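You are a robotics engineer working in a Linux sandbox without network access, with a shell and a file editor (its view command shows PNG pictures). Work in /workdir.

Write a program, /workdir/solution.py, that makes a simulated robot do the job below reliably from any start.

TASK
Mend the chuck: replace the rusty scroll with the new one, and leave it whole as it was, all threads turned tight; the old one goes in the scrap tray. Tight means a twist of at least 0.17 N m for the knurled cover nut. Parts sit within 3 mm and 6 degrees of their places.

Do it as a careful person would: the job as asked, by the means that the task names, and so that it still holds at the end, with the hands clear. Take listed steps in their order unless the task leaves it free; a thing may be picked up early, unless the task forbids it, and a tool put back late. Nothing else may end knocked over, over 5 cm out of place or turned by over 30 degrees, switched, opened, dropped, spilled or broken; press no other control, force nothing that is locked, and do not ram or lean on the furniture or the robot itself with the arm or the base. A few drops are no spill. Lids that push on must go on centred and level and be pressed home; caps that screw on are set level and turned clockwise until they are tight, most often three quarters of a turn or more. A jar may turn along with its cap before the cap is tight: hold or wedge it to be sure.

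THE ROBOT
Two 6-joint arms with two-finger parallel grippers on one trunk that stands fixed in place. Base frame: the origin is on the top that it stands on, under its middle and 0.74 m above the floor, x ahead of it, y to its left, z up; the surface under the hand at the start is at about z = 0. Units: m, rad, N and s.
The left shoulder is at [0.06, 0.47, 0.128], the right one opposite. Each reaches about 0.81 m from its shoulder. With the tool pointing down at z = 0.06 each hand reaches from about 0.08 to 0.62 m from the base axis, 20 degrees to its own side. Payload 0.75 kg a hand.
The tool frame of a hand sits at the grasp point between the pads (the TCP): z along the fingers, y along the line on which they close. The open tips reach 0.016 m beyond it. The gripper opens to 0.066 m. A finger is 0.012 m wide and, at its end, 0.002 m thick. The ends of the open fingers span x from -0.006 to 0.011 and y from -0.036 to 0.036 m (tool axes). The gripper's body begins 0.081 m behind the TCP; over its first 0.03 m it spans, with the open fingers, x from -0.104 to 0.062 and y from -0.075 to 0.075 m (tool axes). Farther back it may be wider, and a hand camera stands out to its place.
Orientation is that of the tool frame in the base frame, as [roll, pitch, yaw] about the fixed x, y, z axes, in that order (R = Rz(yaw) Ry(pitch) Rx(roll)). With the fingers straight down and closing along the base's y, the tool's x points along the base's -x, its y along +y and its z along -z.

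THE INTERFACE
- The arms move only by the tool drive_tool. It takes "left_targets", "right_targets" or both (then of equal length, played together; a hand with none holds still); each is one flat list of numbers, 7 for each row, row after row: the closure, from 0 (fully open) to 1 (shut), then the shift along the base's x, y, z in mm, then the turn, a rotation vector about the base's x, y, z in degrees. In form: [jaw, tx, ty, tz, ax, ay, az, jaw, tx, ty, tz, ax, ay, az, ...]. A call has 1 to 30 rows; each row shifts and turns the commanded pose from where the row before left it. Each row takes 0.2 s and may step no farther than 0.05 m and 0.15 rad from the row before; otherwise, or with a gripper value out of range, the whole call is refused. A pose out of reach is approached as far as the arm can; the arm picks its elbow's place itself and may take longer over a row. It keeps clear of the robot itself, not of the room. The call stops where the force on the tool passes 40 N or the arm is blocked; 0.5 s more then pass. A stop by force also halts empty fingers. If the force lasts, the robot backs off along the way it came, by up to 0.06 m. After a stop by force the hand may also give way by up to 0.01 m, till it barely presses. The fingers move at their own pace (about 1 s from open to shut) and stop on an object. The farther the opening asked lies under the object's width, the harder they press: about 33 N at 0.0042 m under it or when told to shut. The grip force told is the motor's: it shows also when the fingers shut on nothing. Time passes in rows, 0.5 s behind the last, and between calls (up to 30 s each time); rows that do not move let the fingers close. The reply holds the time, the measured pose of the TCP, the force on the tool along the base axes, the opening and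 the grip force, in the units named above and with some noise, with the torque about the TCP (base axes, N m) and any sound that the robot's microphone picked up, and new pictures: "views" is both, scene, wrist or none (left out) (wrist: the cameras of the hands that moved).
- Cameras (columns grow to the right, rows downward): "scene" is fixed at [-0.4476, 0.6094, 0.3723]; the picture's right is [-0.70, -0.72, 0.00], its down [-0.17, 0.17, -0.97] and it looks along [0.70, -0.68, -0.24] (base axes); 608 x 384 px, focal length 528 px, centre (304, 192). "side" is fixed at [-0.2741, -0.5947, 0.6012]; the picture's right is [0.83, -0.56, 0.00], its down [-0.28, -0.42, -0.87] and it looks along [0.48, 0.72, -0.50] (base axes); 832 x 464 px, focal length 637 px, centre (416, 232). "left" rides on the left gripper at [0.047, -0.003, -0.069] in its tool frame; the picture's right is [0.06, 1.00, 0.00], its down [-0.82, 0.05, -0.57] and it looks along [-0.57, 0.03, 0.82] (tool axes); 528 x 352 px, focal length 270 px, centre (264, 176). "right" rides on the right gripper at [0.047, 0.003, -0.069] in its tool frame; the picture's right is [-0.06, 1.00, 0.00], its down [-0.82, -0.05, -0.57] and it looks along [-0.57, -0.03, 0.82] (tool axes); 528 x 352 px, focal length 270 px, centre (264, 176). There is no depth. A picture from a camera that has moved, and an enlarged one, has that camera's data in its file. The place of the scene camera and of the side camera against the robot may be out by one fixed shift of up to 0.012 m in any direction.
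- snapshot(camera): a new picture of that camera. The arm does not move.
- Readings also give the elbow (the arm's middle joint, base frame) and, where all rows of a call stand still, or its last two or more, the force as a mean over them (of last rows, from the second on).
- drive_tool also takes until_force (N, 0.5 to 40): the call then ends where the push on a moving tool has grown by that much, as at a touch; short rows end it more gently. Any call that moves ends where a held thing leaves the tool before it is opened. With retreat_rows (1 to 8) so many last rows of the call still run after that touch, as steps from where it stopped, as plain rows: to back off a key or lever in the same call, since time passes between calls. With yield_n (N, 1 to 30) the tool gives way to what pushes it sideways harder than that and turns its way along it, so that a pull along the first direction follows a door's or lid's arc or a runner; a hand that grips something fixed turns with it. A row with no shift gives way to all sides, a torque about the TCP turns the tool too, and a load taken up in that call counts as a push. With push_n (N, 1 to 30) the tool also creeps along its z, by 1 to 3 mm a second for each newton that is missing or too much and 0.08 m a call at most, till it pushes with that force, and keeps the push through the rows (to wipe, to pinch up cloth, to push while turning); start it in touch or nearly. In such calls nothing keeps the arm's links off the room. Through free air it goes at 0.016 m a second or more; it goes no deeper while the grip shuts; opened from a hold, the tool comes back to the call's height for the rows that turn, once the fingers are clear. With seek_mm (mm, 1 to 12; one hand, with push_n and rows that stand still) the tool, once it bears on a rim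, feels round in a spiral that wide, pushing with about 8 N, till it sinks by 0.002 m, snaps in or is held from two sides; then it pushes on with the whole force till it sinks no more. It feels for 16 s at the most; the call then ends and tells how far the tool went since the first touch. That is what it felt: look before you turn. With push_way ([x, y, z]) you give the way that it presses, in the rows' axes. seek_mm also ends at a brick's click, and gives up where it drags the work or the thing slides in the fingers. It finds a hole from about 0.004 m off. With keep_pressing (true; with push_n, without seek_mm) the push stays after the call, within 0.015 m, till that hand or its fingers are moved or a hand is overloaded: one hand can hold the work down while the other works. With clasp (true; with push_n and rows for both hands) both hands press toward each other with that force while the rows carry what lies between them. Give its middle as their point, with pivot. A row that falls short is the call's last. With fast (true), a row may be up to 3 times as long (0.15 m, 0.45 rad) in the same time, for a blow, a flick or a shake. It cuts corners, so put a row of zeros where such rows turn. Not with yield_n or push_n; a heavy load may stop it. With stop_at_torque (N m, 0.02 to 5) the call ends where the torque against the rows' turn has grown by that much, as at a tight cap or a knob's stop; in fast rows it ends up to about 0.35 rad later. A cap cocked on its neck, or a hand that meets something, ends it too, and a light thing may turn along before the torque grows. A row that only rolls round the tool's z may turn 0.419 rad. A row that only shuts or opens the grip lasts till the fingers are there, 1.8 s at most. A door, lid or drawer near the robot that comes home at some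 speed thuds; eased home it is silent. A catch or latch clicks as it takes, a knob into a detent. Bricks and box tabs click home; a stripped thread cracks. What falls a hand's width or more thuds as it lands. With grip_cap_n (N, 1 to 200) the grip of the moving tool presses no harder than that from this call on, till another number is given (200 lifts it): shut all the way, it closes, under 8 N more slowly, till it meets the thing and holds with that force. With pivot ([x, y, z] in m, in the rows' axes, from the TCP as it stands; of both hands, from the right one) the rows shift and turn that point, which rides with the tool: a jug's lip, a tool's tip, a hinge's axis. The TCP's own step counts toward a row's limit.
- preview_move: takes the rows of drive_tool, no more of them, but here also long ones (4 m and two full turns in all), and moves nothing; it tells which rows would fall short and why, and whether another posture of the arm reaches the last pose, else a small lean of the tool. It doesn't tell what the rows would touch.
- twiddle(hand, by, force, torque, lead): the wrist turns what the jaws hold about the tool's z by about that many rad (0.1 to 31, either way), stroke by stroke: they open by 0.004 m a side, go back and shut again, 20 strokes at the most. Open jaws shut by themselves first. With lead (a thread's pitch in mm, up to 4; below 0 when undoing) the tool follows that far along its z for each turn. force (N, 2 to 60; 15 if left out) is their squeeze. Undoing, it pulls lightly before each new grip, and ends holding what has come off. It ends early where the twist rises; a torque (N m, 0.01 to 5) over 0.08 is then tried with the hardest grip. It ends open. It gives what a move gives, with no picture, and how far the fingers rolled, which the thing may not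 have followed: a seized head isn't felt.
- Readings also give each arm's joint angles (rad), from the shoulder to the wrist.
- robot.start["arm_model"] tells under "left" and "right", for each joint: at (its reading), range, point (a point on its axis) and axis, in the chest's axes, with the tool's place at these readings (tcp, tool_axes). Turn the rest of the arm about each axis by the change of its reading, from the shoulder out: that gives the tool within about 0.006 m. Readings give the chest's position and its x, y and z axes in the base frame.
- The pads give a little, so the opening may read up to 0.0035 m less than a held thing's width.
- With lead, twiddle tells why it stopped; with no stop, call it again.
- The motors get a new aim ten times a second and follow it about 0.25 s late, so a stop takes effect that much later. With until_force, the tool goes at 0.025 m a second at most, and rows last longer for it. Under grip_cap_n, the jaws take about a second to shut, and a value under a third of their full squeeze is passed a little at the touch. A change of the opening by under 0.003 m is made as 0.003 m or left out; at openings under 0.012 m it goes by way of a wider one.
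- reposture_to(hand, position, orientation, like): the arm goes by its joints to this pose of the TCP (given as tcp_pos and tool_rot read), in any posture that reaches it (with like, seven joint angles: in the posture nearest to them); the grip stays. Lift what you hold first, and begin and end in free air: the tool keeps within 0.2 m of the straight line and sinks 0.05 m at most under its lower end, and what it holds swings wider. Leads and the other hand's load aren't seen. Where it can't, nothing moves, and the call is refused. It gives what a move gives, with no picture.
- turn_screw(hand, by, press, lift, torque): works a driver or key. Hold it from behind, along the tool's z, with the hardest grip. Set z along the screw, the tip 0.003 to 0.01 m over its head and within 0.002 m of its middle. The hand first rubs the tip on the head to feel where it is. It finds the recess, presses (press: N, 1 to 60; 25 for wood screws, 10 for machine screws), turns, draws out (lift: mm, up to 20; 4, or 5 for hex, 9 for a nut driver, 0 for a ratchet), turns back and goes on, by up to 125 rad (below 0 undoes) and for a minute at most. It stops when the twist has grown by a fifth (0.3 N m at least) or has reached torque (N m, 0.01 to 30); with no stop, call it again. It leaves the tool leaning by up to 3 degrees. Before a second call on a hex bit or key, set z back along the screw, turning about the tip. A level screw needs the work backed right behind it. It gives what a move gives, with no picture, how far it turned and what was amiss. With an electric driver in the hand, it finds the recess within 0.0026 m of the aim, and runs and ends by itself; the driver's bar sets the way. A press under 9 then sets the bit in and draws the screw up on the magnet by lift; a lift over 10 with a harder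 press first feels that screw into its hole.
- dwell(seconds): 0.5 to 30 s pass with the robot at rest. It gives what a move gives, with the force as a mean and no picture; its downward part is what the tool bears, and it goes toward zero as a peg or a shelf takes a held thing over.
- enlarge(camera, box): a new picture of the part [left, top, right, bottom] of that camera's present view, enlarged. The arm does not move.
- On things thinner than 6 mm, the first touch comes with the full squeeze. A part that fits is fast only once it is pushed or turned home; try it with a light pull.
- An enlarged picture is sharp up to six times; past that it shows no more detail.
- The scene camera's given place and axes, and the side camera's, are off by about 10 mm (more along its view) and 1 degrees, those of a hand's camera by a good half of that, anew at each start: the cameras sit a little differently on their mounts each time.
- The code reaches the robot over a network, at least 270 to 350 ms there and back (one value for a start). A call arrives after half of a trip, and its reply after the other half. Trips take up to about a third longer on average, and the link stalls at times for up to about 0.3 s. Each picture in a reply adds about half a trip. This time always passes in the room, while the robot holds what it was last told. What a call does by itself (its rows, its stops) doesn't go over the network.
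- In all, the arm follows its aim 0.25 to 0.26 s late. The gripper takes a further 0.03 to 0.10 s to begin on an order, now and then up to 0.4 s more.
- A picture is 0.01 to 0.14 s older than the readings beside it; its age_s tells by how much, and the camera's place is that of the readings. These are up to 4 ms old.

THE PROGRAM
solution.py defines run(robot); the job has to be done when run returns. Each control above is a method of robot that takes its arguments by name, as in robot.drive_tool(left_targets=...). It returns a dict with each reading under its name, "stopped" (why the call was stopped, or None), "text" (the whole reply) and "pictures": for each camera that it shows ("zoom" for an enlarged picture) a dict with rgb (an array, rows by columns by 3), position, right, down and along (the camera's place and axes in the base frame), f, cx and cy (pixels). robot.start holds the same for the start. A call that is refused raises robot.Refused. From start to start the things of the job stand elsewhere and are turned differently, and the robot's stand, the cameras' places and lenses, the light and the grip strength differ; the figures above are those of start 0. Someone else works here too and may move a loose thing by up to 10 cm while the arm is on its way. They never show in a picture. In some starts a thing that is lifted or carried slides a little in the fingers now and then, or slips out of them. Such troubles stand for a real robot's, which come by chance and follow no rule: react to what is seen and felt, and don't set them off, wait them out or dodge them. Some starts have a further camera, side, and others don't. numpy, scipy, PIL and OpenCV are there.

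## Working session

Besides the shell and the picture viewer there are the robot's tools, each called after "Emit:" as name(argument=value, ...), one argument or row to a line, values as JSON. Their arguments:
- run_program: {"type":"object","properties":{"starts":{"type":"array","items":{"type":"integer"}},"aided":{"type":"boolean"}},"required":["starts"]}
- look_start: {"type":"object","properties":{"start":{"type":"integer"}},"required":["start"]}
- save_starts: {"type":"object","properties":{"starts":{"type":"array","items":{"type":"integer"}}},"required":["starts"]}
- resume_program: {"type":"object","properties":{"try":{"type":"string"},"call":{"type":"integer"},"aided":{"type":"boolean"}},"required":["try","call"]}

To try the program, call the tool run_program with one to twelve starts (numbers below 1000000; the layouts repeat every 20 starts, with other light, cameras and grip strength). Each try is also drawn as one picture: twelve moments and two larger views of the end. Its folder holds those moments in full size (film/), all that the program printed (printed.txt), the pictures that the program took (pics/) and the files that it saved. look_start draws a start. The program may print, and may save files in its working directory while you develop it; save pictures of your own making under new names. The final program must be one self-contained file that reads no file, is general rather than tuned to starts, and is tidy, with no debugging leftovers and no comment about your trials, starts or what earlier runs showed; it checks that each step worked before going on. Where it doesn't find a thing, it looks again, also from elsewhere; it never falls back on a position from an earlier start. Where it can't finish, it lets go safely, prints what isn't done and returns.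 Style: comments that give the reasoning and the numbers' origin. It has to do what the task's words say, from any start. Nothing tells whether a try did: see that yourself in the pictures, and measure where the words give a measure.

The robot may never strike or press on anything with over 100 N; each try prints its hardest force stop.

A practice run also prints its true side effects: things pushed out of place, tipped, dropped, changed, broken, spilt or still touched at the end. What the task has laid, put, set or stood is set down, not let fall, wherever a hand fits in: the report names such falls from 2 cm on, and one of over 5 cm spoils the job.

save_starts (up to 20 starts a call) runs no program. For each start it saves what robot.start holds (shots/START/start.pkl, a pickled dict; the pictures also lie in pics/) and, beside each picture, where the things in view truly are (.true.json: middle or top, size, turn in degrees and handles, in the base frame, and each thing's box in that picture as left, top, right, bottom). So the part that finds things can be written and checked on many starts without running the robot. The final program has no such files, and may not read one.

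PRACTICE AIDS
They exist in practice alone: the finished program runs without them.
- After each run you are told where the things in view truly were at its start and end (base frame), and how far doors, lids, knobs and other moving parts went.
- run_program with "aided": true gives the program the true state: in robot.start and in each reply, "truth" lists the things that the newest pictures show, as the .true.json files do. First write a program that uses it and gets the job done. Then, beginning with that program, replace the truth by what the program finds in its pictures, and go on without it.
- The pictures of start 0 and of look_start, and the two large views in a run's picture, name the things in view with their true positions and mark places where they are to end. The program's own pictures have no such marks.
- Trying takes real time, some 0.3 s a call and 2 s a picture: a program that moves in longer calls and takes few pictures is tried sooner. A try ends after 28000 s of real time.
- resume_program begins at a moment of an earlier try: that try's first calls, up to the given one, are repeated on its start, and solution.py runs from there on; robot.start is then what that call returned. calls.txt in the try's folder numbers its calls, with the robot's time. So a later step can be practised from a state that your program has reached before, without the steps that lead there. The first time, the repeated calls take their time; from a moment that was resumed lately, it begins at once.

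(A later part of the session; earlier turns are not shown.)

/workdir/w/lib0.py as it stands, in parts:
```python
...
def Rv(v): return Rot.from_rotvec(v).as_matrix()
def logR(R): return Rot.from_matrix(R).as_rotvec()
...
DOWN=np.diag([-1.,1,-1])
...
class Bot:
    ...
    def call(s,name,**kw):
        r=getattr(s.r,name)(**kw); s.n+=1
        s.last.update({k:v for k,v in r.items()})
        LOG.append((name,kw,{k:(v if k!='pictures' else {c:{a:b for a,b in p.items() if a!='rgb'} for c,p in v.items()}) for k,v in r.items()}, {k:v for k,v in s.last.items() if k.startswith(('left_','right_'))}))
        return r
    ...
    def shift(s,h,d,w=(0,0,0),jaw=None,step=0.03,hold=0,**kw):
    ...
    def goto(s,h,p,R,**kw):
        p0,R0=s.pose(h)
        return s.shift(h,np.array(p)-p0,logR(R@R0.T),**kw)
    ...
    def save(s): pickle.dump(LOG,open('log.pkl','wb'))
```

View /workdir/w/a.png

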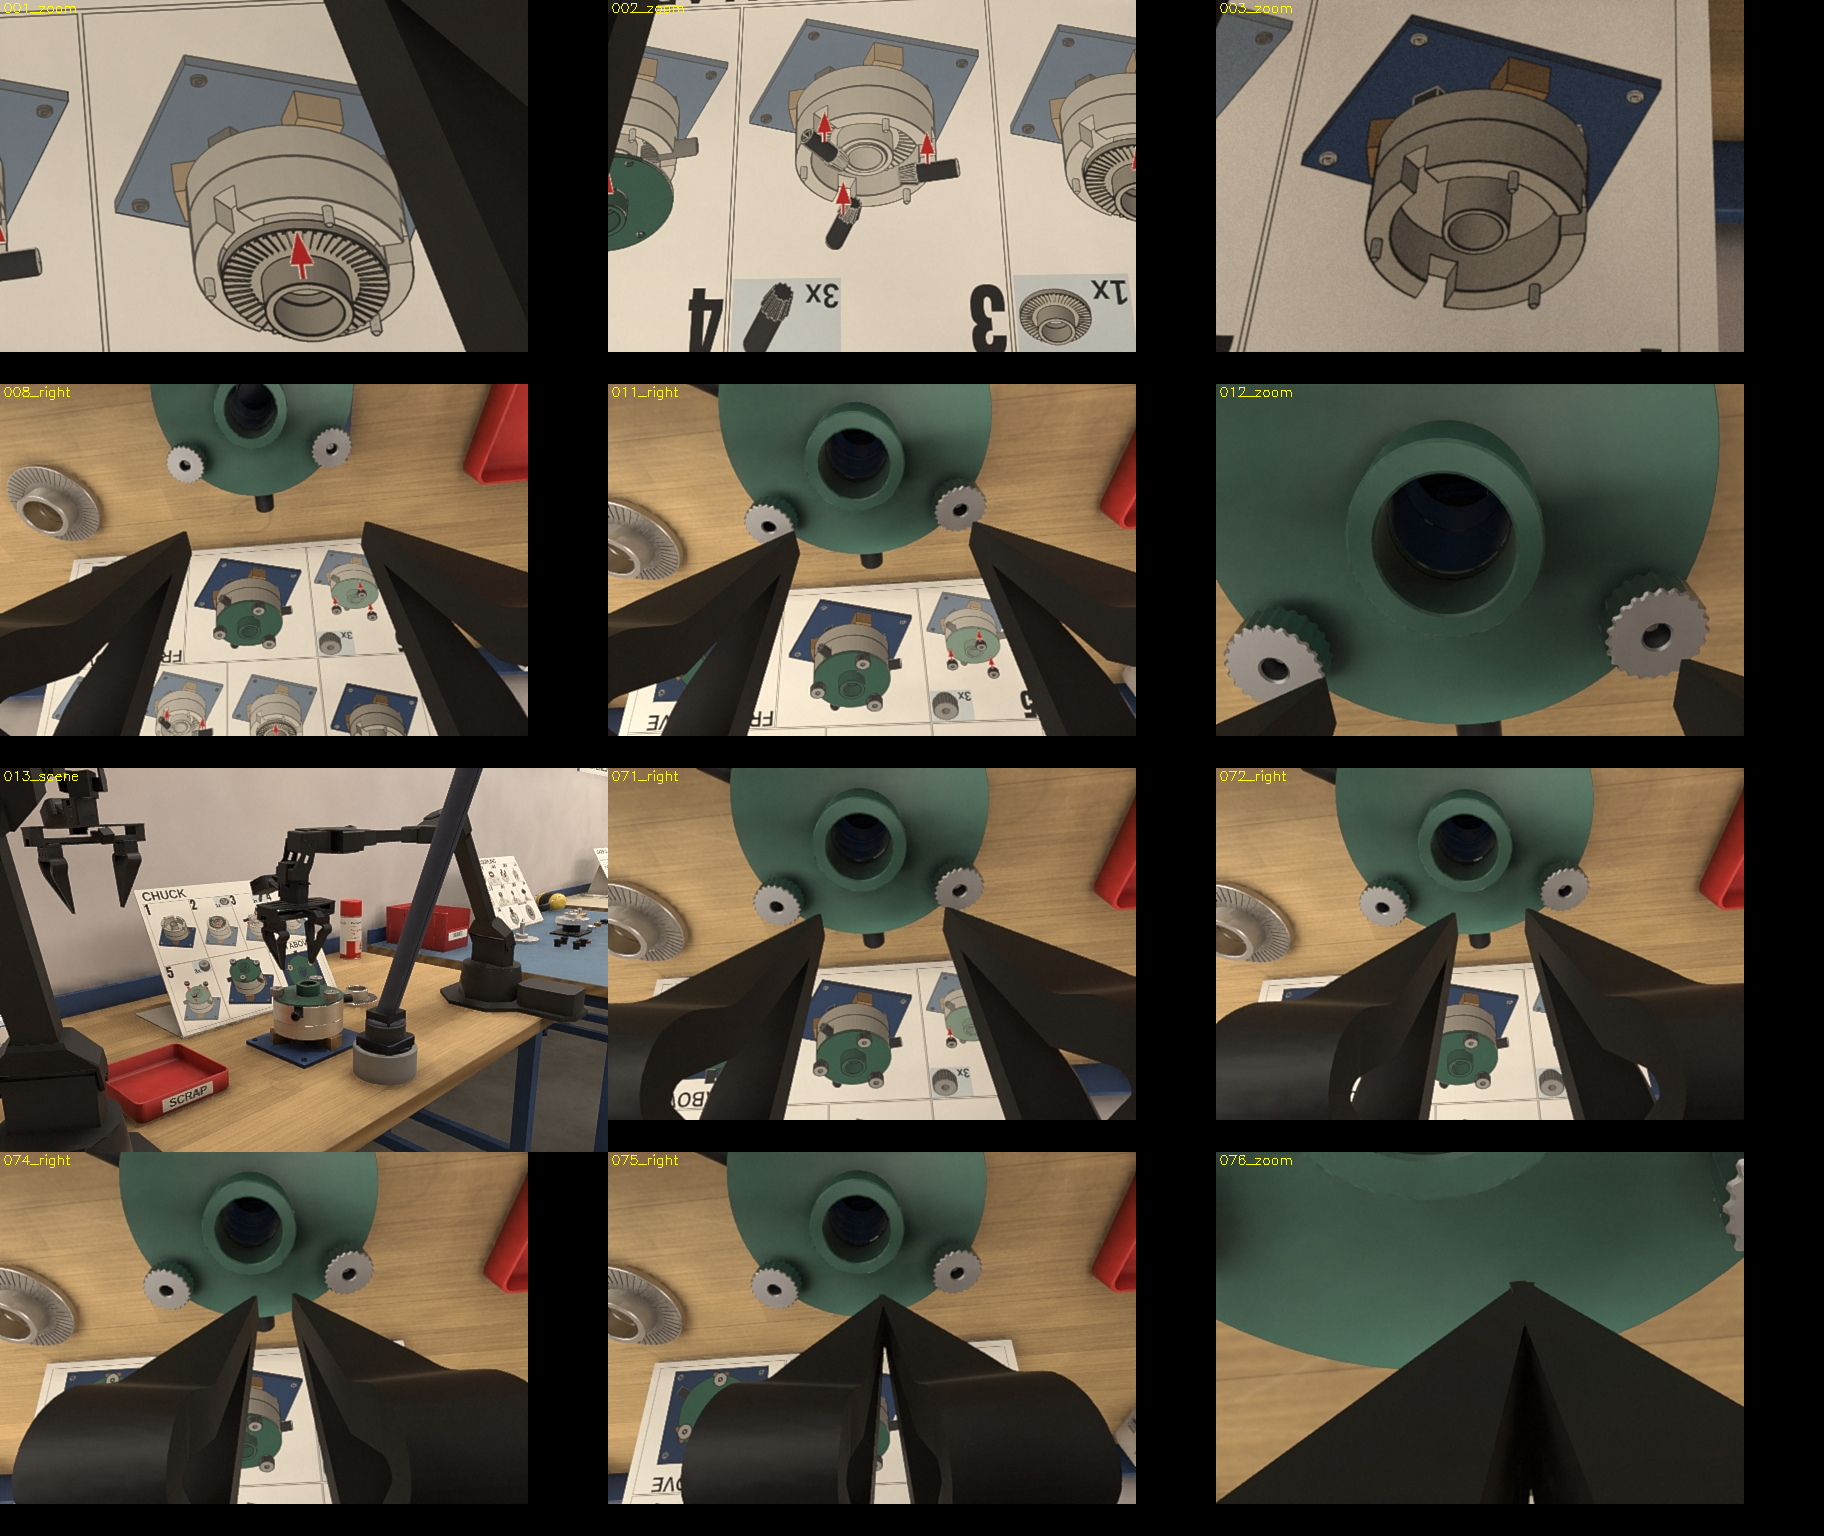

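```bash
cd /workdir; cat > w/kin.py <<'E'
class Kin:
    J=[0,1,3,4,5,6]
    def __init__(s,start,h):
        m=start['arm_model'][h]; C=np.array(start['chest position'])
        s.q0=np.array(m['at'])[s.J]; s.P=np.array(m['point'])[s.J]+[0,0,0.128]
        A=np.array(m['axis'])[s.J]; s.A=A/np.linalg.norm(A,axis=1)[:,None]
        s.p0=np.array(m['tcp'])+[0,0,0.128]; s.R0=Rot.from_matrix(np.array(m['tool_axes']).T).as_matrix()
        s.lim=np.array(m['range'])[s.J]
    def fk(s,q):
        R=np.eye(3); t=np.zeros(3); ax=[]; pt=[]
        for a,p,d in zip(s.A,s.P,q-s.q0):
            ax.append(R@a); pt.append(R@p+t)
            Q=Rv(a*d); t=t+R@(p-Q@p); R=R@Q
        p=R@s.p0+t; ax=np.array(ax)
        return p,R@s.R0,np.vstack([np.cross(ax,p-np.array(pt)).T,ax.T])
    def ik(s,p,R,q):
        q=np.array(q,float)
        for _ in range(30):
            a,B,J=s.fk(q); e=np.r_[p-a,logR(R@B.T)]
            d=np.linalg.solve(J.T@J+1e-8*np.eye(6),J.T@e); d*=min(1,0.5/max(np.abs(d).max(),1e-9)); q+=d
            if np.abs(d).max()<1e-7: break
        return q
E
cat > /tmp/a.py <<'E'
exec(open('w/lib0.py').read()); exec(open('w/kin.py').read())
st=pickle.load(open('shots/0/start.pkl','rb')); L=pickle.load(open('runs/003_start0/log.pkl','rb'))
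h='right'; K=Kin(st,h)
pc=np.array(st[h+'_tcp_pos']); Rc=Rot.from_euler('xyz',st[h+'_tool_rot']).as_matrix()
np.set_printoptions(precision=1,suppress=True,linewidth=200,formatter={'float':lambda x:'%6.1f'%x})
qp=None
for n,kw,r,l in L:
    if h+'_targets' not in kw: continue
    for row in np.array(kw[h+'_targets']).reshape(-1,7):
        pc=pc+row[1:4]/1000; Rc=Rv(np.radians(row[4:]))@Rc
    qr=np.array(r[h+'_joint angles'])[K.J]
    p=np.array(r[h+'_tcp_pos']); R=Rot.from_euler('xyz',r[h+'_tool_rot']).as_matrix()
    q=K.ik(p,R,qr); qc=K.ik(pc,Rc,qr)
    J=K.fk(q)[2]; tau=J.T@np.r_[r[h+'_ft_force'],r[h+'_torque']]
    if qp is None: qp=q
    print('dq',(q-qp)*1000,'e',(qc-q)*1000,'tau',-tau*10,(pc-p)*1000); qp=q
E
python3 /tmp/a.py
```

```text
dq [   0.0    0.0    0.0    0.0    0.0    0.0] e [  -1.8   14.6  -23.5    3.6    4.2    2.4] tau [   1.8  -16.3  -31.5    0.5  -22.1    0.7] [   1.3    3.7   -0.2]
dq [  -0.7   14.9  -21.9    2.7    1.6    3.8] e [  -3.6   16.7  -29.0    6.7    7.7    0.9] tau [  -2.1   -6.4  -25.8   -0.6  -21.9    0.3] [   1.6    3.8    0.3]
dq [  14.9  -12.4  244.7   -0.8 -217.9   18.7] e [  -0.8   -6.8  -14.6   10.4    2.7   -1.5] tau [   5.1    2.4   28.8    3.2   23.6    0.6] [  -1.0    2.7    7.7]
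dq [  -0.0  -19.7    9.2   10.5   -8.5   -0.4] e [   2.2   -6.3  -17.0    3.8    9.7   -1.8] tau [   3.0    3.1   29.6    1.9   23.6    0.7] [  -1.4    1.8    8.2]
dq [   0.3   -1.0    1.3   -0.0   -0.3    0.3] e [  -0.1   -4.2  -20.1    3.9   10.7   -4.1] tau [   5.0   -0.8   23.4    1.9   20.2   -0.0] [  -0.2    2.0    8.1]
dq [  -0.0   -0.0   -0.3   -0.0    0.3    0.0] e [  -2.1   -3.0  -21.6    3.9   11.1   -6.0] tau [   3.2    1.0   20.7    1.4   17.4   -0.4] [   0.8    2.0    8.0]
dq [  -0.0   -0.0   -0.3   -0.0    0.3    0.0] e [  -4.0   -1.9  -23.1    3.9   11.5   -8.0] tau [  -2.1   -4.8    7.5   -1.0    9.5   -0.9] [   1.8    2.0    7.9]
dq [  -0.3   -0.7    0.8   -0.3    0.9   -0.3] e [  -5.7   -0.1  -25.7    4.2   11.3   -9.7] tau [  -3.2  -12.0   -9.6   -1.6   -1.1   -0.8] [   2.7    2.4    7.8]
dq [  -0.4   -1.5    1.7    0.5   -2.2   -0.4] e [  -3.3    0.3  -25.6    3.7   12.8   -7.3] tau [   0.2   -9.0   -0.3    0.3    4.8   -0.1] [   1.6    2.4    7.6]
dq [  -0.0   -0.0   -0.6   -0.0    0.7    0.0] e [  -1.3   -0.8  -23.2    3.6   11.4   -5.3] tau [  -0.7   -1.8    8.2    0.0    8.4   -0.2] [   0.6    2.4    7.4]
dq [   0.1    0.4   -0.9   -0.0    0.6    0.1] e [   0.6   -2.3  -20.4    3.6   10.1   -3.4] tau [   1.3   -2.6    8.6    0.8    8.7    0.3] [  -0.4    2.3    7.3]
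dq [   0.1    0.4   -0.9   -0.0    0.6    0.1] e [   2.5   -3.8  -17.7    3.6    8.9   -1.5] tau [   0.3   -0.5   22.0    0.3   18.6    0.5] [  -1.4    2.2    7.2]
dq [   1.8   -1.0    1.0    0.3   -0.9    1.8] e [   2.7   -3.9  -16.9    3.3    9.1   -1.3] tau [   4.0    7.3   27.3    1.8   19.1    0.6] [  -1.5    2.0    7.0]
dq [   1.6   -0.5    0.5   -0.0    0.0    1.6] e [   3.1   -4.5  -15.6    3.2    8.4   -0.9] tau [   2.3    1.7   21.2    1.6   17.0    1.0] [  -1.7    1.9    6.9]
dq [   2.0   -1.1    1.4   -0.0   -0.4    2.0] e [   3.1   -4.5  -15.3    3.2    8.1   -0.9] tau [   1.2    3.3   22.9    0.9   17.5    0.7] [  -1.7    1.9    6.8]
dq [   3.1   -0.7    4.4   -0.3   -2.8    3.1] e [   2.0   -4.9  -18.0    3.5   10.2   -2.0] tau [   2.9    2.2   26.5    1.6   21.1    1.3] [  -1.2    1.9    7.8]
dq [   0.2   -0.1   -0.1   -0.0    0.3    0.2] e [  -0.2   -3.7  -19.6    3.5   10.6   -4.2] tau [   1.2   -0.2   16.3    1.1   14.4    0.6] [  -0.1    1.9    7.7]
dq [   0.2   -0.1   -0.1   -0.0    0.3    0.2] e [  -2.4   -2.5  -21.2    3.5   11.0   -6.4] tau [   1.3   -5.5    6.1    0.6    8.6    0.0] [   1.0    1.9    7.6]
dq [  -0.0   -0.0   -0.6   -0.0    0.6    0.0] e [  -4.4   -1.4  -22.3    3.6   11.1   -8.4] tau [   3.4   -0.2   14.8    1.0   12.9   -0.3] [   2.0    1.9    7.4]
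dq [  -0.6   -0.1   -0.2    0.0    0.3   -0.6] e [  -5.7   -0.2  -23.9    3.6   11.5   -9.7] tau [   0.2   -6.2    3.5    0.2    6.8   -0.7] [   2.7    2.0    7.3]
dq [   0.2   -0.2   -1.4   -0.5    3.5    0.2] e [  -5.4    3.9  -28.9    4.1   10.5   -9.3] tau [  -2.0  -13.4  -15.0   -0.9   -5.4   -0.6] [   2.8    3.4    6.8]
dq [  -0.8    0.2   -5.4    1.7    2.5   -0.8] e [  -4.0    7.7  -30.0    2.3   10.4   -8.0] tau [   0.2  -13.6  -19.3    0.2   -9.0   -0.9] [   2.6    3.8    5.3]
dq [   0.4   -0.3   -4.1   -0.9    0.0    0.4] e [  -3.9   12.0  -32.4    3.2   12.9   -7.8] tau [  -2.8  -10.3  -21.6   -1.1  -12.7   -0.4] [   2.4    4.0    3.9]
dq [  -0.3    0.3  -14.5    0.1    5.9   -0.3] e [  -3.0   15.7  -24.5    3.1    9.5   -7.0] tau [  -3.9  -11.5  -30.0   -1.4  -19.8    0.0] [   1.8    3.3   -0.3]
dq [  -0.1    0.5   -1.1    0.0    0.6   -0.1] e [  -3.4   11.2  -16.8    3.1    6.4   -7.4] tau [  -0.2   -6.6  -18.4    0.1  -12.9   -0.7] [   1.7    2.2   -0.4]
dq [   0.3   -0.6    3.6   -0.0   -3.0    0.3] e [  -4.3    7.8  -13.9    3.1    6.9   -8.3] tau [  -0.7   10.1   17.7   -0.7    9.4   -0.6] [   1.9    1.3    0.4]
dq [  -0.1   -0.4    1.3    0.0   -0.9   -0.1] e [  -4.8    4.2   -8.8    3.1    5.3   -8.8] tau [   0.7    5.8   15.3    0.4    9.7   -0.1] [   1.9    0.4    0.6]
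dq [  -0.2    0.3   10.4    0.4   -4.4   -0.3] e [  -5.1   -0.1  -12.7    2.7    7.3   -9.1] tau [  -2.2    9.3   22.9   -1.1   14.6   -0.7] [   2.2    0.6    3.9]
dq [   0.0   -1.1    5.8   -1.5   -3.0    0.0] e [  -5.7   -2.9  -12.2    4.2    7.9   -9.8] tau [  -2.1    0.9   20.0   -1.1   16.3   -0.7] [   2.1    0.3    5.1]
dq [  -1.9    1.7    3.9    0.4    0.7   -1.0] e [  -4.3   -8.5   -9.8    3.9    4.7   -9.4] tau [  -6.0    5.4   28.4   -2.5   21.0   -0.6] [   1.5    0.4    7.1]
dq [  -0.0   -4.6    7.7    0.0   -3.2   -0.0] e [  -4.9   -7.8  -11.2    3.9    5.5   -9.9] tau [   0.0   -2.5   23.1   -0.3   20.7   -0.7] [   1.8    0.5    7.2]
dq [  -0.1   -4.9    9.2    0.0   -4.3   -0.1] e [  -5.4   -6.8  -14.2    3.9    7.5  -10.4] tau [  -6.1    3.6   28.4   -2.6   21.9   -0.4] [   2.1    0.7    7.6]
dq [  -0.1   -0.4    0.3    0.0    0.1   -0.1] e [  -4.8   -2.6  -20.7    3.9    9.8   -9.8] tau [  -0.9   -4.9    8.3   -0.5    9.8   -0.5] [   2.1    1.8    7.5]
dq [  -0.7   -0.2   -1.7    0.7    3.1    0.3] e [  -3.6    1.5  -25.3    3.2    9.0   -9.5] tau [  -4.4  -11.1  -15.5   -1.6   -6.7   -0.5] [   2.0    3.1    6.9]
dq [   0.2   -0.2   -2.6   -0.2   -0.3    0.2] e [  -3.2    5.6  -29.0    3.3   11.7   -9.2] tau [  -1.1  -11.2  -18.1   -0.8   -8.8   -0.9] [   1.9    3.5    6.0]
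dq [   0.1    0.7   -2.5   -0.0    1.8    0.1] e [  -2.8    8.9  -32.9    3.3   12.4   -8.7] tau [   0.6  -15.2  -22.3    0.2  -10.3    0.0] [   1.9    4.3    5.6]
dq [  -0.4   -1.2   -2.7    0.5    2.0   -0.3] e [  -2.4   10.1  -33.5    2.8   13.7   -8.3] tau [   2.7  -13.8  -20.4    1.1   -9.7   -0.3] [   1.8    4.2    5.2]
dq [  -0.2   -0.0   -3.3    0.0    3.3   -0.2] e [  -2.2   10.0  -33.5    2.8   13.7   -8.1] tau [  -0.1  -16.0  -21.7    0.5   -9.6    0.0] [   1.7    4.2    5.2]
dq [   0.2    1.0   -6.3   -0.0    5.3    0.2] e [  -2.4    9.0  -30.5    2.8   11.7   -8.3] tau [   1.3  -10.3  -19.4    0.7  -10.6   -0.6] [   1.7    3.9    4.8]
dq [  -0.5   -0.3   -3.9    1.2    3.4   -0.4] e [  -1.9    9.3  -30.0    1.6   11.6   -7.8] tau [  -3.4   -6.4  -16.4   -1.4  -10.1   -0.3] [   1.7    3.8    4.5]
dq [   0.7    0.1   -0.8   -1.9    0.2    0.7] e [  -2.6    9.2  -25.8    3.5    8.1   -8.6] tau [   0.7   -7.3  -19.3    0.4  -12.7   -0.2] [   1.6    3.7    3.3]
dq [   0.1    0.8   -1.6   -0.0    0.8    0.1] e [  -2.7    8.5  -20.9    3.5    4.0   -8.7] tau [   0.9   -2.2  -10.0    0.3   -8.3   -0.2] [   1.6    3.5    2.2]
dq [  -0.8   -0.8    1.4    1.0   -4.4   -0.8] e [  -1.9    9.3  -19.0    2.5    5.1   -8.0] tau [  -2.3    3.5   -4.4   -0.6   -6.4   -0.1] [   1.3    3.0    1.2]
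dq [  -0.0   -1.7    2.4   -0.9   -5.1   -0.0] e [  -1.9   11.0  -18.2    3.4    6.9   -8.0] tau [  -1.4    4.3    8.1   -0.6    4.0    0.1] [   1.0    2.6    0.1]
dq [   0.0    1.8    1.5    0.3   -4.2   -0.0] e [  -2.0    9.3  -16.4    3.1    7.8   -8.0] tau [  -3.3    7.5   14.6   -1.3    8.0   -0.1] [   0.9    2.0    0.4]
dq [  -0.3   -0.6    2.1    0.5   -3.4   -0.3] e [  -1.6   10.0  -15.2    2.6    7.9   -7.7] tau [   1.0   13.5   18.1    0.6    8.2   -0.1] [   0.8    1.8   -0.3]
dq [  -0.1   -0.3    3.8    0.5   -5.5   -0.1] e [  -1.6   10.4  -15.9    2.1   10.0   -7.6] tau [  -0.9    6.6   11.5   -0.6    5.8   -0.5] [   0.8    1.5   -0.3]
dq [   0.6    0.3    5.2   -0.5   -3.6    0.6] e [  -2.2   10.2  -17.9    2.6   10.3   -8.3] tau [   0.0    8.8   19.5    0.3   11.4    0.3] [   1.1    1.8    0.4]
dq [   0.1    0.8   -0.6   -0.2    0.8   -0.9] e [  -2.3    9.3  -20.4    2.8   12.8   -7.4] tau [  -7.6    4.8    7.0   -3.4    3.6   -0.3] [   1.1    1.8    1.6]
dq [   0.0   -1.3    2.0   -0.0   -0.8    0.0] e [  -2.4   10.5  -25.7    2.8   16.8   -7.4] tau [   3.7   -1.3   -1.9    1.4   -0.3   -0.3] [   1.2    2.1    2.6]
dq [  -1.1    1.4   -2.9    0.9    6.0   -1.1] e [  -1.3    9.1  -26.0    1.9   14.2   -6.2] tau [   3.4   -5.6   -5.1    1.0   -0.8   -0.2] [   1.0    2.7    3.4]
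dq [   1.2   -2.0   -0.1   -2.0    5.7    2.3] e [  -2.5   11.1  -29.1    4.0   11.8   -8.5] tau [  -0.1   -8.9  -13.5   -0.3   -6.9   -0.4] [   1.5    3.8    3.4]
dq [  -0.3    0.8   -7.7   -1.2    7.6   -4.2] e [  -2.2   10.2  -21.5    5.1    4.2   -4.3] tau [  -2.3   -9.8  -24.2   -1.7  -14.9   -0.6] [   1.1    3.8    1.5]
dq [   0.0   -0.0   -0.9    2.3   -3.6   -0.1] e [  -2.2   10.3  -20.6    2.9    7.8   -4.2] tau [   1.6    4.6   10.4    1.3    5.7   -0.2] [   1.3    2.8    1.2]
dq [  -0.2    1.4   -1.9   -1.5    2.2   -0.2] e [  -2.0    8.9  -18.6    4.3    5.6   -4.0] tau [  -3.4   -0.7   -7.0   -1.5   -5.3    0.8] [   0.9    2.9    1.3]
dq [   0.3   -1.0    1.6   -3.9   -1.7    0.4] e [  -2.3    9.9  -20.2    8.2    7.3   -4.4] tau [  -0.6   -3.0   -7.4   -0.4   -4.6    0.4] [   0.3    3.1    1.3]
```

```bash
cd /workdir; cat > w/e2.py <<'E'
def run(robot):
    b=Bot(robot)
    b.goto('left',[0.25,0.33,0.28],DOWN)
    h='right'
    b.goto(h,[0.2,0,0.22],DOWN)
    for k in range(4): b.call('dwell',seconds=1.0)
    for k in range(4): b.shift(h,[0,0,0],hold=4)
    b.shift(h,[0,0,-0.05])
    for k in range(4): b.call('dwell',seconds=1.0)
    for k in range(4): b.shift(h,[0,0,0],hold=4)
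    for k in range(3):
        b.shift(h,[0,0,0.03],step=0.003)
        b.shift(h,[0,0,-0.03],step=0.003)
    for k in range(2):
        b.shift(h,[0,0.03,0],step=0.003)
        b.shift(h,[0,-0.03,0],step=0.003)
    for k in range(2):
        b.shift(h,[0.03,0,0],step=0.003)
        b.shift(h,[-0.03,0,0],step=0.003)
    for k in range(2):
        b.shift(h,[0,0,0.03],step=0.03)
        b.shift(h,[0,0,-0.03],step=0.03)
    b.save()
E
cat w/lib0.py w/e2.py > solution.py
cat > w/an1.py <<'E'
import sys
exec(open('w/lib0.py').read()); exec(open('w/kin.py').read())
run=sys.argv[1]; s=int(run.split('start')[1].strip('/'))%20
st=pickle.load(open(f'shots/{s}/start.pkl','rb')); L=pickle.load(open(run+'/log.pkl','rb'))
h='right'; K=Kin(st,h)
pc=np.array(st[h+'_tcp_pos']); Rc=Rot.from_euler('xyz',st[h+'_tool_rot']).as_matrix()
np.set_printoptions(precision=1,suppress=True,linewidth=200,formatter={'float':lambda x:'%5.1f'%x})
qp=None
for n,kw,r,l in L:
    if h+'_tcp_pos' not in r: continue
    d=np.zeros(3)
    for row in np.array(kw.get(h+'_targets',[])).reshape(-1,7):
        pc=pc+row[1:4]/1000; Rc=Rv(np.radians(row[4:]))@Rc; d+=row[1:4]
    qr=np.array(r[h+'_joint angles'])[K.J]
    p=np.array(r[h+'_tcp_pos']); R=Rot.from_euler('xyz',r[h+'_tool_rot']).as_matrix()
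    q=K.ik(p,R,qr); qc=K.ik(pc,Rc,qr)
    if qp is None: qp=q
    print(n[:5],d.round(0).astype(int),'e',(qc-q)*1000,(pc-p)*1000,'F',r[h+'_ft_force']); qp=q
E
```

```text
(no output)
```

Emit:
run_program(
  starts=[0],
  aided=true,
)

```text
start 0: the program ran to its end; ended at 79 s after 37 calls; force stops 0; side effects: none; picture: runs/004_start0/film.png
truly, at the start (base frame, m): new scroll middle [0.262, -0.243, 0.016], turned 164.0 degrees; green back cover middle [0.17, 0.0, 0.1], turned -90.0 degrees; bevel pinion middle [0.226, 0.0, 0.077], turned 89.0 degrees; bevel pinion middle [0.142, 0.049, 0.077], turned -150.0 degrees; bevel pinion middle [0.142, -0.049, 0.077], turned 151.0 degrees; knurled cover nut middle [0.198, -0.048, 0.1], turned -90.0 degrees; knurled cover nut middle [0.198, 0.048, 0.1], turned -90.0 degrees; knurled cover nut middle [0.114, 0.0, 0.1], turned -90.0 degrees; scrap top [0.2, 0.28, 0.004], turned -90.0 degrees; leaflet middle [0.44, -0.061, 0.133], turned -91.0 degrees; scrap tray middle [0.2, 0.28, 0.016], turned -90.0 degrees
truly, at the end (base frame, m): new scroll middle [0.262, -0.243, 0.016], turned 164.0 degrees; green back cover middle [0.17, 0.0, 0.1], turned -90.0 degrees; bevel pinion middle [0.226, 0.0, 0.077], turned 89.0 degrees; bevel pinion middle [0.142, 0.049, 0.077], turned -150.0 degrees; bevel pinion middle [0.142, -0.049, 0.077], turned 151.0 degrees; knurled cover nut middle [0.198, -0.048, 0.1], turned -90.0 degrees; knurled cover nut middle [0.198, 0.048, 0.1], turned -90.0 degrees; knurled cover nut middle [0.114, 0.0, 0.1], turned -90.0 degrees; scrap top [0.2, 0.28, 0.004], turned -90.0 degrees; leaflet middle [0.44, -0.061, 0.133], turned -91.0 degrees; scrap tray middle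 [0.2, 0.28, 0.016], turned -90.0 degrees; box of nitrile gloves middle [0.53, 0.48, 0.033], turned -85.0 degrees
```

```bash
cd /workdir; python3 w/an1.py runs/004_start0
```

```text
drive [0 0 0] e [  0.5   0.1  -0.4  -2.5   2.5  -0.2] [  0.0  -0.5   0.1] F [1.9, 2.7, 3.1]
drive [-73  91 -62] e [ -0.6  16.2 -25.9   2.6   4.6   5.5] [  1.0   4.2  -0.3] F [-2.1, -10.5, -4.5]
dwell [0 0 0] e [ -0.9  14.0 -22.5   3.6   3.8   5.4] [  0.8   3.7  -0.2] F [-2.1, -10.0, -3.9]
dwell [0 0 0] e [ -0.7  14.8 -23.6   3.0   5.9   5.4] [  0.8   3.5  -0.3] F [-2.4, -9.7, -4.1]
dwell [0 0 0] e [ -0.9  13.9 -22.0   3.0   5.3   5.3] [  0.8   3.3  -0.3] F [-2.5, -7.1, -3.9]
dwell [0 0 0] e [ -0.9  13.4 -21.2   3.0   5.0   5.2] [  0.8   3.2  -0.3] F [-1.5, -7.2, -2.8]
drive [0 0 0] e [ -1.3  11.4 -16.8   3.0   2.6   4.8] [  0.9   2.8  -0.6] F [-2.0, -6.7, -2.7]
drive [0 0 0] e [ -1.7  12.1 -18.1   3.7   4.4   4.6] [  0.9   2.7  -0.6] F [-1.6, -6.2, -1.6]
drive [0 0 0] e [ -1.7  11.6 -17.3   3.7   4.0   2.5] [  0.9   2.6  -0.6] F [-1.2, -5.5, -1.6]
drive [0 0 0] e [ -1.8  11.2 -17.0   3.7   4.1   2.5] [  0.9   2.5  -0.5] F [-1.4, -5.6, -1.2]
drive [  0   0 -50] e [ -1.9 -12.9  -6.6   4.1   2.4   3.7] [  0.2   0.3   8.3] F [3.8, 11.6, 1.1]
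dwell [0 0 0] e [ -1.8 -12.5  -6.6   3.8   2.9   3.7] [  0.2   0.2   8.1] F [3.6, 11.9, 2.7]
dwell [0 0 0] e [ -1.9 -11.6  -7.7   3.8   3.2   3.7] [  0.3   0.4   8.0] F [3.9, 10.5, 2.2]
dwell [0 0 0] e [ -1.6  -9.6 -10.4   3.3   5.7   3.9] [  0.3   0.5   7.8] F [2.8, 10.1, 1.9]
dwell [0 0 0] e [ -2.0  -9.0 -11.1   3.3   5.8   3.6] [  0.5   0.6   7.7] F [2.7, 9.1, 1.0]
drive [0 0 0] e [ -1.9  -8.6 -11.1   3.3   5.4   3.7] [  0.5   0.7   7.5] F [3.7, 8.2, 1.6]
drive [0 0 0] e [ -1.8  -8.1 -11.1   3.3   5.0   3.7] [  0.5   0.8   7.3] F [1.9, 7.7, 0.9]
drive [0 0 0] e [ -2.8  -7.1 -12.4   5.2   5.9   2.8] [  0.6   0.9   7.2] F [2.8, 7.1, 1.0]
drive [0 0 0] e [ -2.3  -7.0 -11.7   5.2   5.0   3.2] [  0.4   1.0   6.9] F [2.1, 7.1, 0.9]
drive [ 0  0 30] e [ -2.3   2.2 -25.8   5.2   9.9   1.8] [  0.8   2.4   6.6] F [-0.6, -2.6, -3.3]
drive [  0   0 -30] e [ -2.1  -5.7  -7.4   3.7   4.2   3.5] [  0.4   0.3   5.0] F [2.7, 8.7, 1.9]
drive [ 0  0 30] e [ -2.4   4.0 -24.1   4.3   9.3   1.6] [  1.0   2.3   5.2] F [-1.8, -6.1, -3.8]
drive [  0   0 -30] e [ -2.9  -4.9 -13.1   4.6   6.2   2.7] [  0.8   1.0   6.3] F [2.5, 10.4, 2.1]
drive [ 0  0 30] e [ -2.8   4.9 -19.5   5.7   6.3   1.4] [  0.9   2.2   3.4] F [-2.3, -6.5, -2.8]
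drive [  0   0 -30] e [ -2.4  -4.7  -9.4   4.0   4.2   1.2] [  0.6   0.7   5.1] F [3.9, 7.4, 2.1]
drive [ 0 30  0] e [  2.5  18.4 -34.9   4.9  14.1   4.5] [ -1.1   4.4   0.9] F [-2.2, -12.3, -3.3]
drive [  0 -30   0] e [ -8.1  -9.2 -11.7   5.6   5.3  -6.5] [  3.0   0.1   8.0] F [1.8, 11.9, 2.1]
drive [ 0 30  0] e [  1.4  15.7 -27.9   4.9   9.8   3.4] [ -0.7   3.8   0.2] F [-3.6, -12.1, -3.6]
drive [  0 -30   0] e [ -7.4 -10.1 -13.2   5.3   8.6  -6.8] [  2.6  -0.2   8.9] F [3.0, 11.5, 2.1]
drive [30  0  0] e [ -5.5  18.7 -31.4   2.4  11.8  -6.0] [  3.6   3.4   0.1] F [-3.8, -9.8, -3.5]
drive [-30   0   0] e [  2.9 -10.6  -9.0   3.9   3.5   4.5] [ -1.9   1.3   7.9] F [3.8, 12.4, 1.6]
drive [30  0  0] e [ -5.7  18.9 -32.3   2.7  11.7  -5.0] [  3.7   3.6   0.3] F [-4.3, -9.8, -2.7]
drive [-30   0   0] e [  2.7  -9.3 -14.6   3.6   8.7   4.3] [ -1.7   1.4   8.9] F [3.8, 9.8, 2.0]
drive [ 0  0 30] e [  0.6   0.6 -29.9   5.5  14.7   2.7] [ -0.7   2.5   8.6] F [-0.4, -3.9, -3.1]
drive [  0   0 -30] e [ -0.6  -9.7  -2.4   4.6   0.4   1.0] [ -0.6   0.2   5.5] F [2.0, 9.0, 2.3]
drive [ 0  0 30] e [ -1.0  -1.3 -21.8   4.8   7.2   1.0] [  0.2   2.2   7.1] F [-0.5, -4.4, -3.4]
drive [  0   0 -30] e [ -1.5 -10.1  -1.9   5.1  -1.7   0.1] [ -0.2   0.4   5.5] F [2.8, 10.0, 2.2]
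```

```bash
cd /workdir; cat > w/an1.py <<'E'
import sys
exec(open('w/lib0.py').read()); exec(open('w/kin.py').read())
run=sys.argv[1]; s=int(run.split('start')[1].strip('/'))%20
st=pickle.load(open(f'shots/{s}/start.pkl','rb')); L=pickle.load(open(run+'/log.pkl','rb'))
h='right'; K=Kin(st,h)
pc=np.array(st[h+'_tcp_pos']); Rc=Rot.from_euler('xyz',st[h+'_tool_rot']).as_matrix()
np.set_printoptions(precision=1,suppress=True,linewidth=200,formatter={'float':lambda x:'%5.1f'%x})
qp=None
for n,kw,r,l in L:
    if h+'_tcp_pos' not in r: continue
    d=np.zeros(3)
    for row in np.array(kw.get(h+'_targets',[])).reshape(-1,7):
        pc=pc+row[1:4]/1000; Rc=Rv(np.radians(row[4:]))@Rc; d+=row[1:4]
    qr=np.array(r[h+'_joint angles'])[K.J]
    p=np.array(r[h+'_tcp_pos']); R=Rot.from_euler('xyz',r[h+'_tool_rot']).as_matrix()
    qc=K.ik(pc,Rc,qr); a,B,J=K.fk(qr)
    if qp is None: qp=qr
    print(n[:2],'dq',((qr-qp)*1000).round().astype(int),'e',(qc-qr)*1000,'fk',(a-p)*1000,logR(B@R.T)*1000); qp=qr
E
python3 w/an1.py runs/004_start0
```

```text
dr dq [0 0 0 0 0 0] e [  0.7  -0.3   0.7  -1.4   0.9   0.7] fk [  0.2  -0.2   0.2] [ -1.1  -0.5   0.5]
dr dq [ 225  162  -47   -6 -124  225] e [ -1.5  16.3 -25.7   1.9   3.7   6.6] fk [ -0.6   0.0   0.1] [ -0.4   0.9   2.1]
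dw dq [ 0  2 -4  0  0  2] e [ -1.5  14.3 -21.7   1.9   3.7   4.6] fk [ -0.6   0.2   0.4] [  1.5   1.3   0.1]
dw dq [ 0  2 -1  0  0  0] e [ -1.5  12.3 -20.7   1.9   3.7   4.6] fk [ -0.5   0.4  -0.4] [ -1.4   1.6   0.1]
dw dq [ 0  0  0 -2  0  0] e [ -1.5  12.3 -20.7   3.9   3.7   4.6] fk [ -0.1   0.1  -0.4] [ -2.0  -0.3  -0.3]
dw dq [ 0  0 -2  0  0  0] e [ -1.5  12.3 -18.7   3.9   3.7   4.6] fk [ -0.0   0.2   0.2] [ -0.1  -0.8  -0.3]
dr dq [0 0 0 0 0 2] e [ -1.5  12.3 -18.7   3.9   3.7   2.6] fk [  0.1  -0.2  -0.1] [ -0.1  -0.9  -2.3]
dr dq [0 0 0 0 0 0] e [ -1.5  12.3 -18.7   3.9   3.7   2.6] fk [  0.1  -0.3  -0.1] [ -1.1   0.1  -2.3]
dr dq [ 0  2 -2  0  0  0] e [ -1.5  10.3 -16.7   3.9   3.7   2.6] fk [  0.2   0.1  -0.5] [ -1.1   0.1  -0.3]
dr dq [0 0 0 0 0 0] e [ -1.5  10.3 -16.7   3.9   3.7   2.6] fk [  0.2  -0.0  -0.4] [ -1.1   0.1  -0.3]
dr dq [   0    1  196    0 -181    0] e [ -1.5 -13.7  -7.0   3.9   2.0   2.8] fk [  0.1  -0.2  -0.5] [ -1.4   0.7  -1.4]
dw dq [ 0 -3  1  0 -2  0] e [ -1.5 -10.7  -8.0   3.9   4.0   2.8] fk [  0.2  -0.2   0.5] [  1.4  -0.5  -1.4]
dw dq [0 0 2 0 0 0] e [ -1.5 -10.7 -10.0   3.9   4.0   2.8] fk [  0.1  -0.4  -0.2] [ -0.5   0.1  -1.4]
dw dq [0 0 0 0 0 0] e [ -1.5 -10.7 -10.0   3.9   4.0   2.8] fk [  0.1  -0.3  -0.4] [ -2.5   0.1  -1.4]
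dw dq [ 0 -2  0  0 -2  0] e [ -1.5  -8.7 -10.0   3.9   6.0   2.8] fk [  0.4   0.1   0.4] [  1.3  -1.1  -1.3]
dr dq [0 0 2 0 0 0] e [ -1.5  -8.7 -12.0   3.9   6.0   2.8] fk [  0.3  -0.2  -0.4] [ -0.6  -0.5  -1.3]
dr dq [ 0 -2  0  0  0  0] e [ -1.5  -6.7 -12.0   3.9   6.0   2.8] fk [  0.3  -0.1   0.4] [  1.3  -1.1  -1.3]
dr dq [0 0 0 0 0 0] e [ -1.5  -6.7 -12.0   3.9   6.0   2.8] fk [  0.4  -0.0   0.3] [  1.3   0.9  -1.3]
dr dq [2 0 0 0 0 0] e [ -3.5  -6.7 -12.0   3.9   6.0   2.8] fk [ -0.7   0.4   0.0] [  1.3   0.9   0.7]
dr dq [ -2  -1 -98   0 101   0] e [ -1.5   2.4 -27.5   3.9  10.5   2.7] fk [  0.1  -0.2  -0.4] [ -0.6   1.5   0.2]
dr dq [  2   0  93   0 -99   0] e [ -3.5  -5.7  -7.0   3.9   4.0   2.8] fk [ -0.6   0.2   0.1] [  0.1  -0.2   0.6]
dr dq [  0  -2 -96   0 101   1] e [ -3.5   4.4 -24.5   3.9   8.5   1.7] fk [ -0.7  -0.1   0.1] [ -0.7   0.7   1.1]
dr dq [   0    2  103    0 -103    0] e [ -3.5  -5.7 -14.0   3.9   6.0   1.8] fk [ -0.5  -0.1  -0.7] [ -1.7   1.2  -0.3]
dr dq [   0   -2 -107    0  105    0] e [ -3.5   4.4 -20.5   3.9   6.5   1.7] fk [ -0.7   0.1  -0.6] [ -0.8   2.1   1.1]
dr dq [   0    0  105    0 -105    0] e [ -3.5  -3.7 -12.0   3.9   6.0   1.8] fk [ -0.6  -0.0  -0.3] [  0.2   0.1   1.7]
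dr dq [  10  113 -204    0   86   14] e [  3.0  17.7 -34.8   3.9  12.5   4.2] fk [  0.0  -0.3  -0.4] [ -2.0   1.5  -0.8]
dr dq [  -5 -106  202    0  -84   -5] e [ -8.5 -10.7 -10.0   3.9   4.0  -7.2] fk [ -0.4   0.3  -0.2] [ -0.5   1.9  -0.4]
dr dq [   7  108 -209    0   87    5] e [  1.0  15.7 -27.8   3.9   9.5   4.2] fk [ -0.4   0.0   0.0] [ -0.1   1.0   1.2]
dr dq [  -7 -108  211    0  -89   -5] e [ -8.5 -10.7 -12.0   3.9   6.0  -7.2] fk [ -0.8  -0.0   0.1] [ -1.5   1.9   0.7]
dr dq [-60  12 -49   0  23 -59] e [ -6.0  17.9 -30.1   3.7   9.4  -5.8] fk [ -0.1  -0.2  -0.0] [ -2.3  -0.6   0.7]
dr dq [ 49 -12  47   0 -21  47] e [  2.5 -10.7 -10.0   3.9   4.0   4.8] fk [ -0.2  -0.0  -0.3] [ -0.5   0.1   0.6]
dr dq [-49  12 -45   0  19 -47] e [ -6.0  17.9 -32.1   3.7  11.4  -5.8] fk [  0.0   0.0  -0.4] [ -1.3  -0.6  -0.5]
dr dq [ 49 -12  49   0 -23  47] e [  2.5 -10.7 -14.0   3.9   8.0   4.8] fk [  0.0   0.0  -0.5] [ -1.5   0.1   0.7]
dr dq [   2   -2 -100    0  102    2] e [  0.5  -0.6 -27.5   3.9  11.5   2.7] fk [ -0.4  -0.0   0.1] [ -1.5   2.1   0.2]
dr dq [  2   0  89   0 -95   1] e [ -1.5  -8.7  -3.0   3.9   1.0   1.8] fk [ -0.5   0.1   0.3] [  1.2   0.3   1.6]
dr dq [  0   0 -92   0  96   0] e [ -1.5  -0.6 -24.5   3.9  10.5   1.7] fk [ -0.3   0.2  -0.5] [  1.4   0.5   1.2]
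dr dq [  0   0  92   0 -94   0] e [ -1.5  -8.7  -3.0   3.9  -1.0   1.8] fk [ -0.3  -0.0   0.3] [  1.3   0.9   1.6]
```

```bash
cd /workdir; cat > w/e3.py <<'E'
def qread(K,l,h):
    qr=np.array(l[h+'_joint angles'])[K.J]
    p=np.array(l[h+'_tcp_pos']); R=Rot.from_euler('xyz',l[h+'_tool_rot']).as_matrix()
    a,B,J=K.fk(qr); W=np.array([6,6,6,1,1,1.])
    A=np.vstack([J*W[:,None],np.eye(6)]); e=np.r_[np.r_[p-a,logR(R@B.T)]*W,np.zeros(6)]
    return qr+np.linalg.lstsq(A,e,rcond=None)[0]
def run(robot):
    b=Bot(robot); out=[]
    cy=[t for t in robot.start['truth'] if t['name']=='green back cover'][0]['centre']
    for h,o,sg in (('right','left',1),('left','right',-1)):
        K=Kin(robot.start,h)
        b.goto(o,[0.22,0.33*sg,0.28],DOWN)
        b.goto(h,[cy[0]+0.02,cy[1],0.28],DOWN)
        b.goto(h,[cy[0]+0.02,cy[1],0.16],DOWN)
        # joint sweeps
        q=qread(K,b.last,h); qc=q.copy()
        for amp,n in ((0.04,2),(-0.04,2),(0.04,2),(-0.04,2),(0.04,8),(-0.04,8),(0.04,8),(-0.04,8)):
            dq=amp*np.array([1,-1,1,1,-1,1])*np.array([1,-1,-1,1,-1,1])*-1
            p0,R0,_=K.fk(qc); qc=qc+dq; p1,R1,_=K.fk(qc)
            b.shift(h,p1-p0,logR(R1@R0.T),step=np.linalg.norm(p1-p0)/n*1.001,hold=1)
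            q2=qread(K,b.last,h); print(h,n,((dq-(q2-q))*1000*np.sign(dq)/2).round(1)); q=q2
        b.goto(h,[cy[0]+0.02,cy[1],0.28],DOWN)
E
cat w/lib0.py w/kin.py w/e3.py > solution.py
```

```text
(no output)
```

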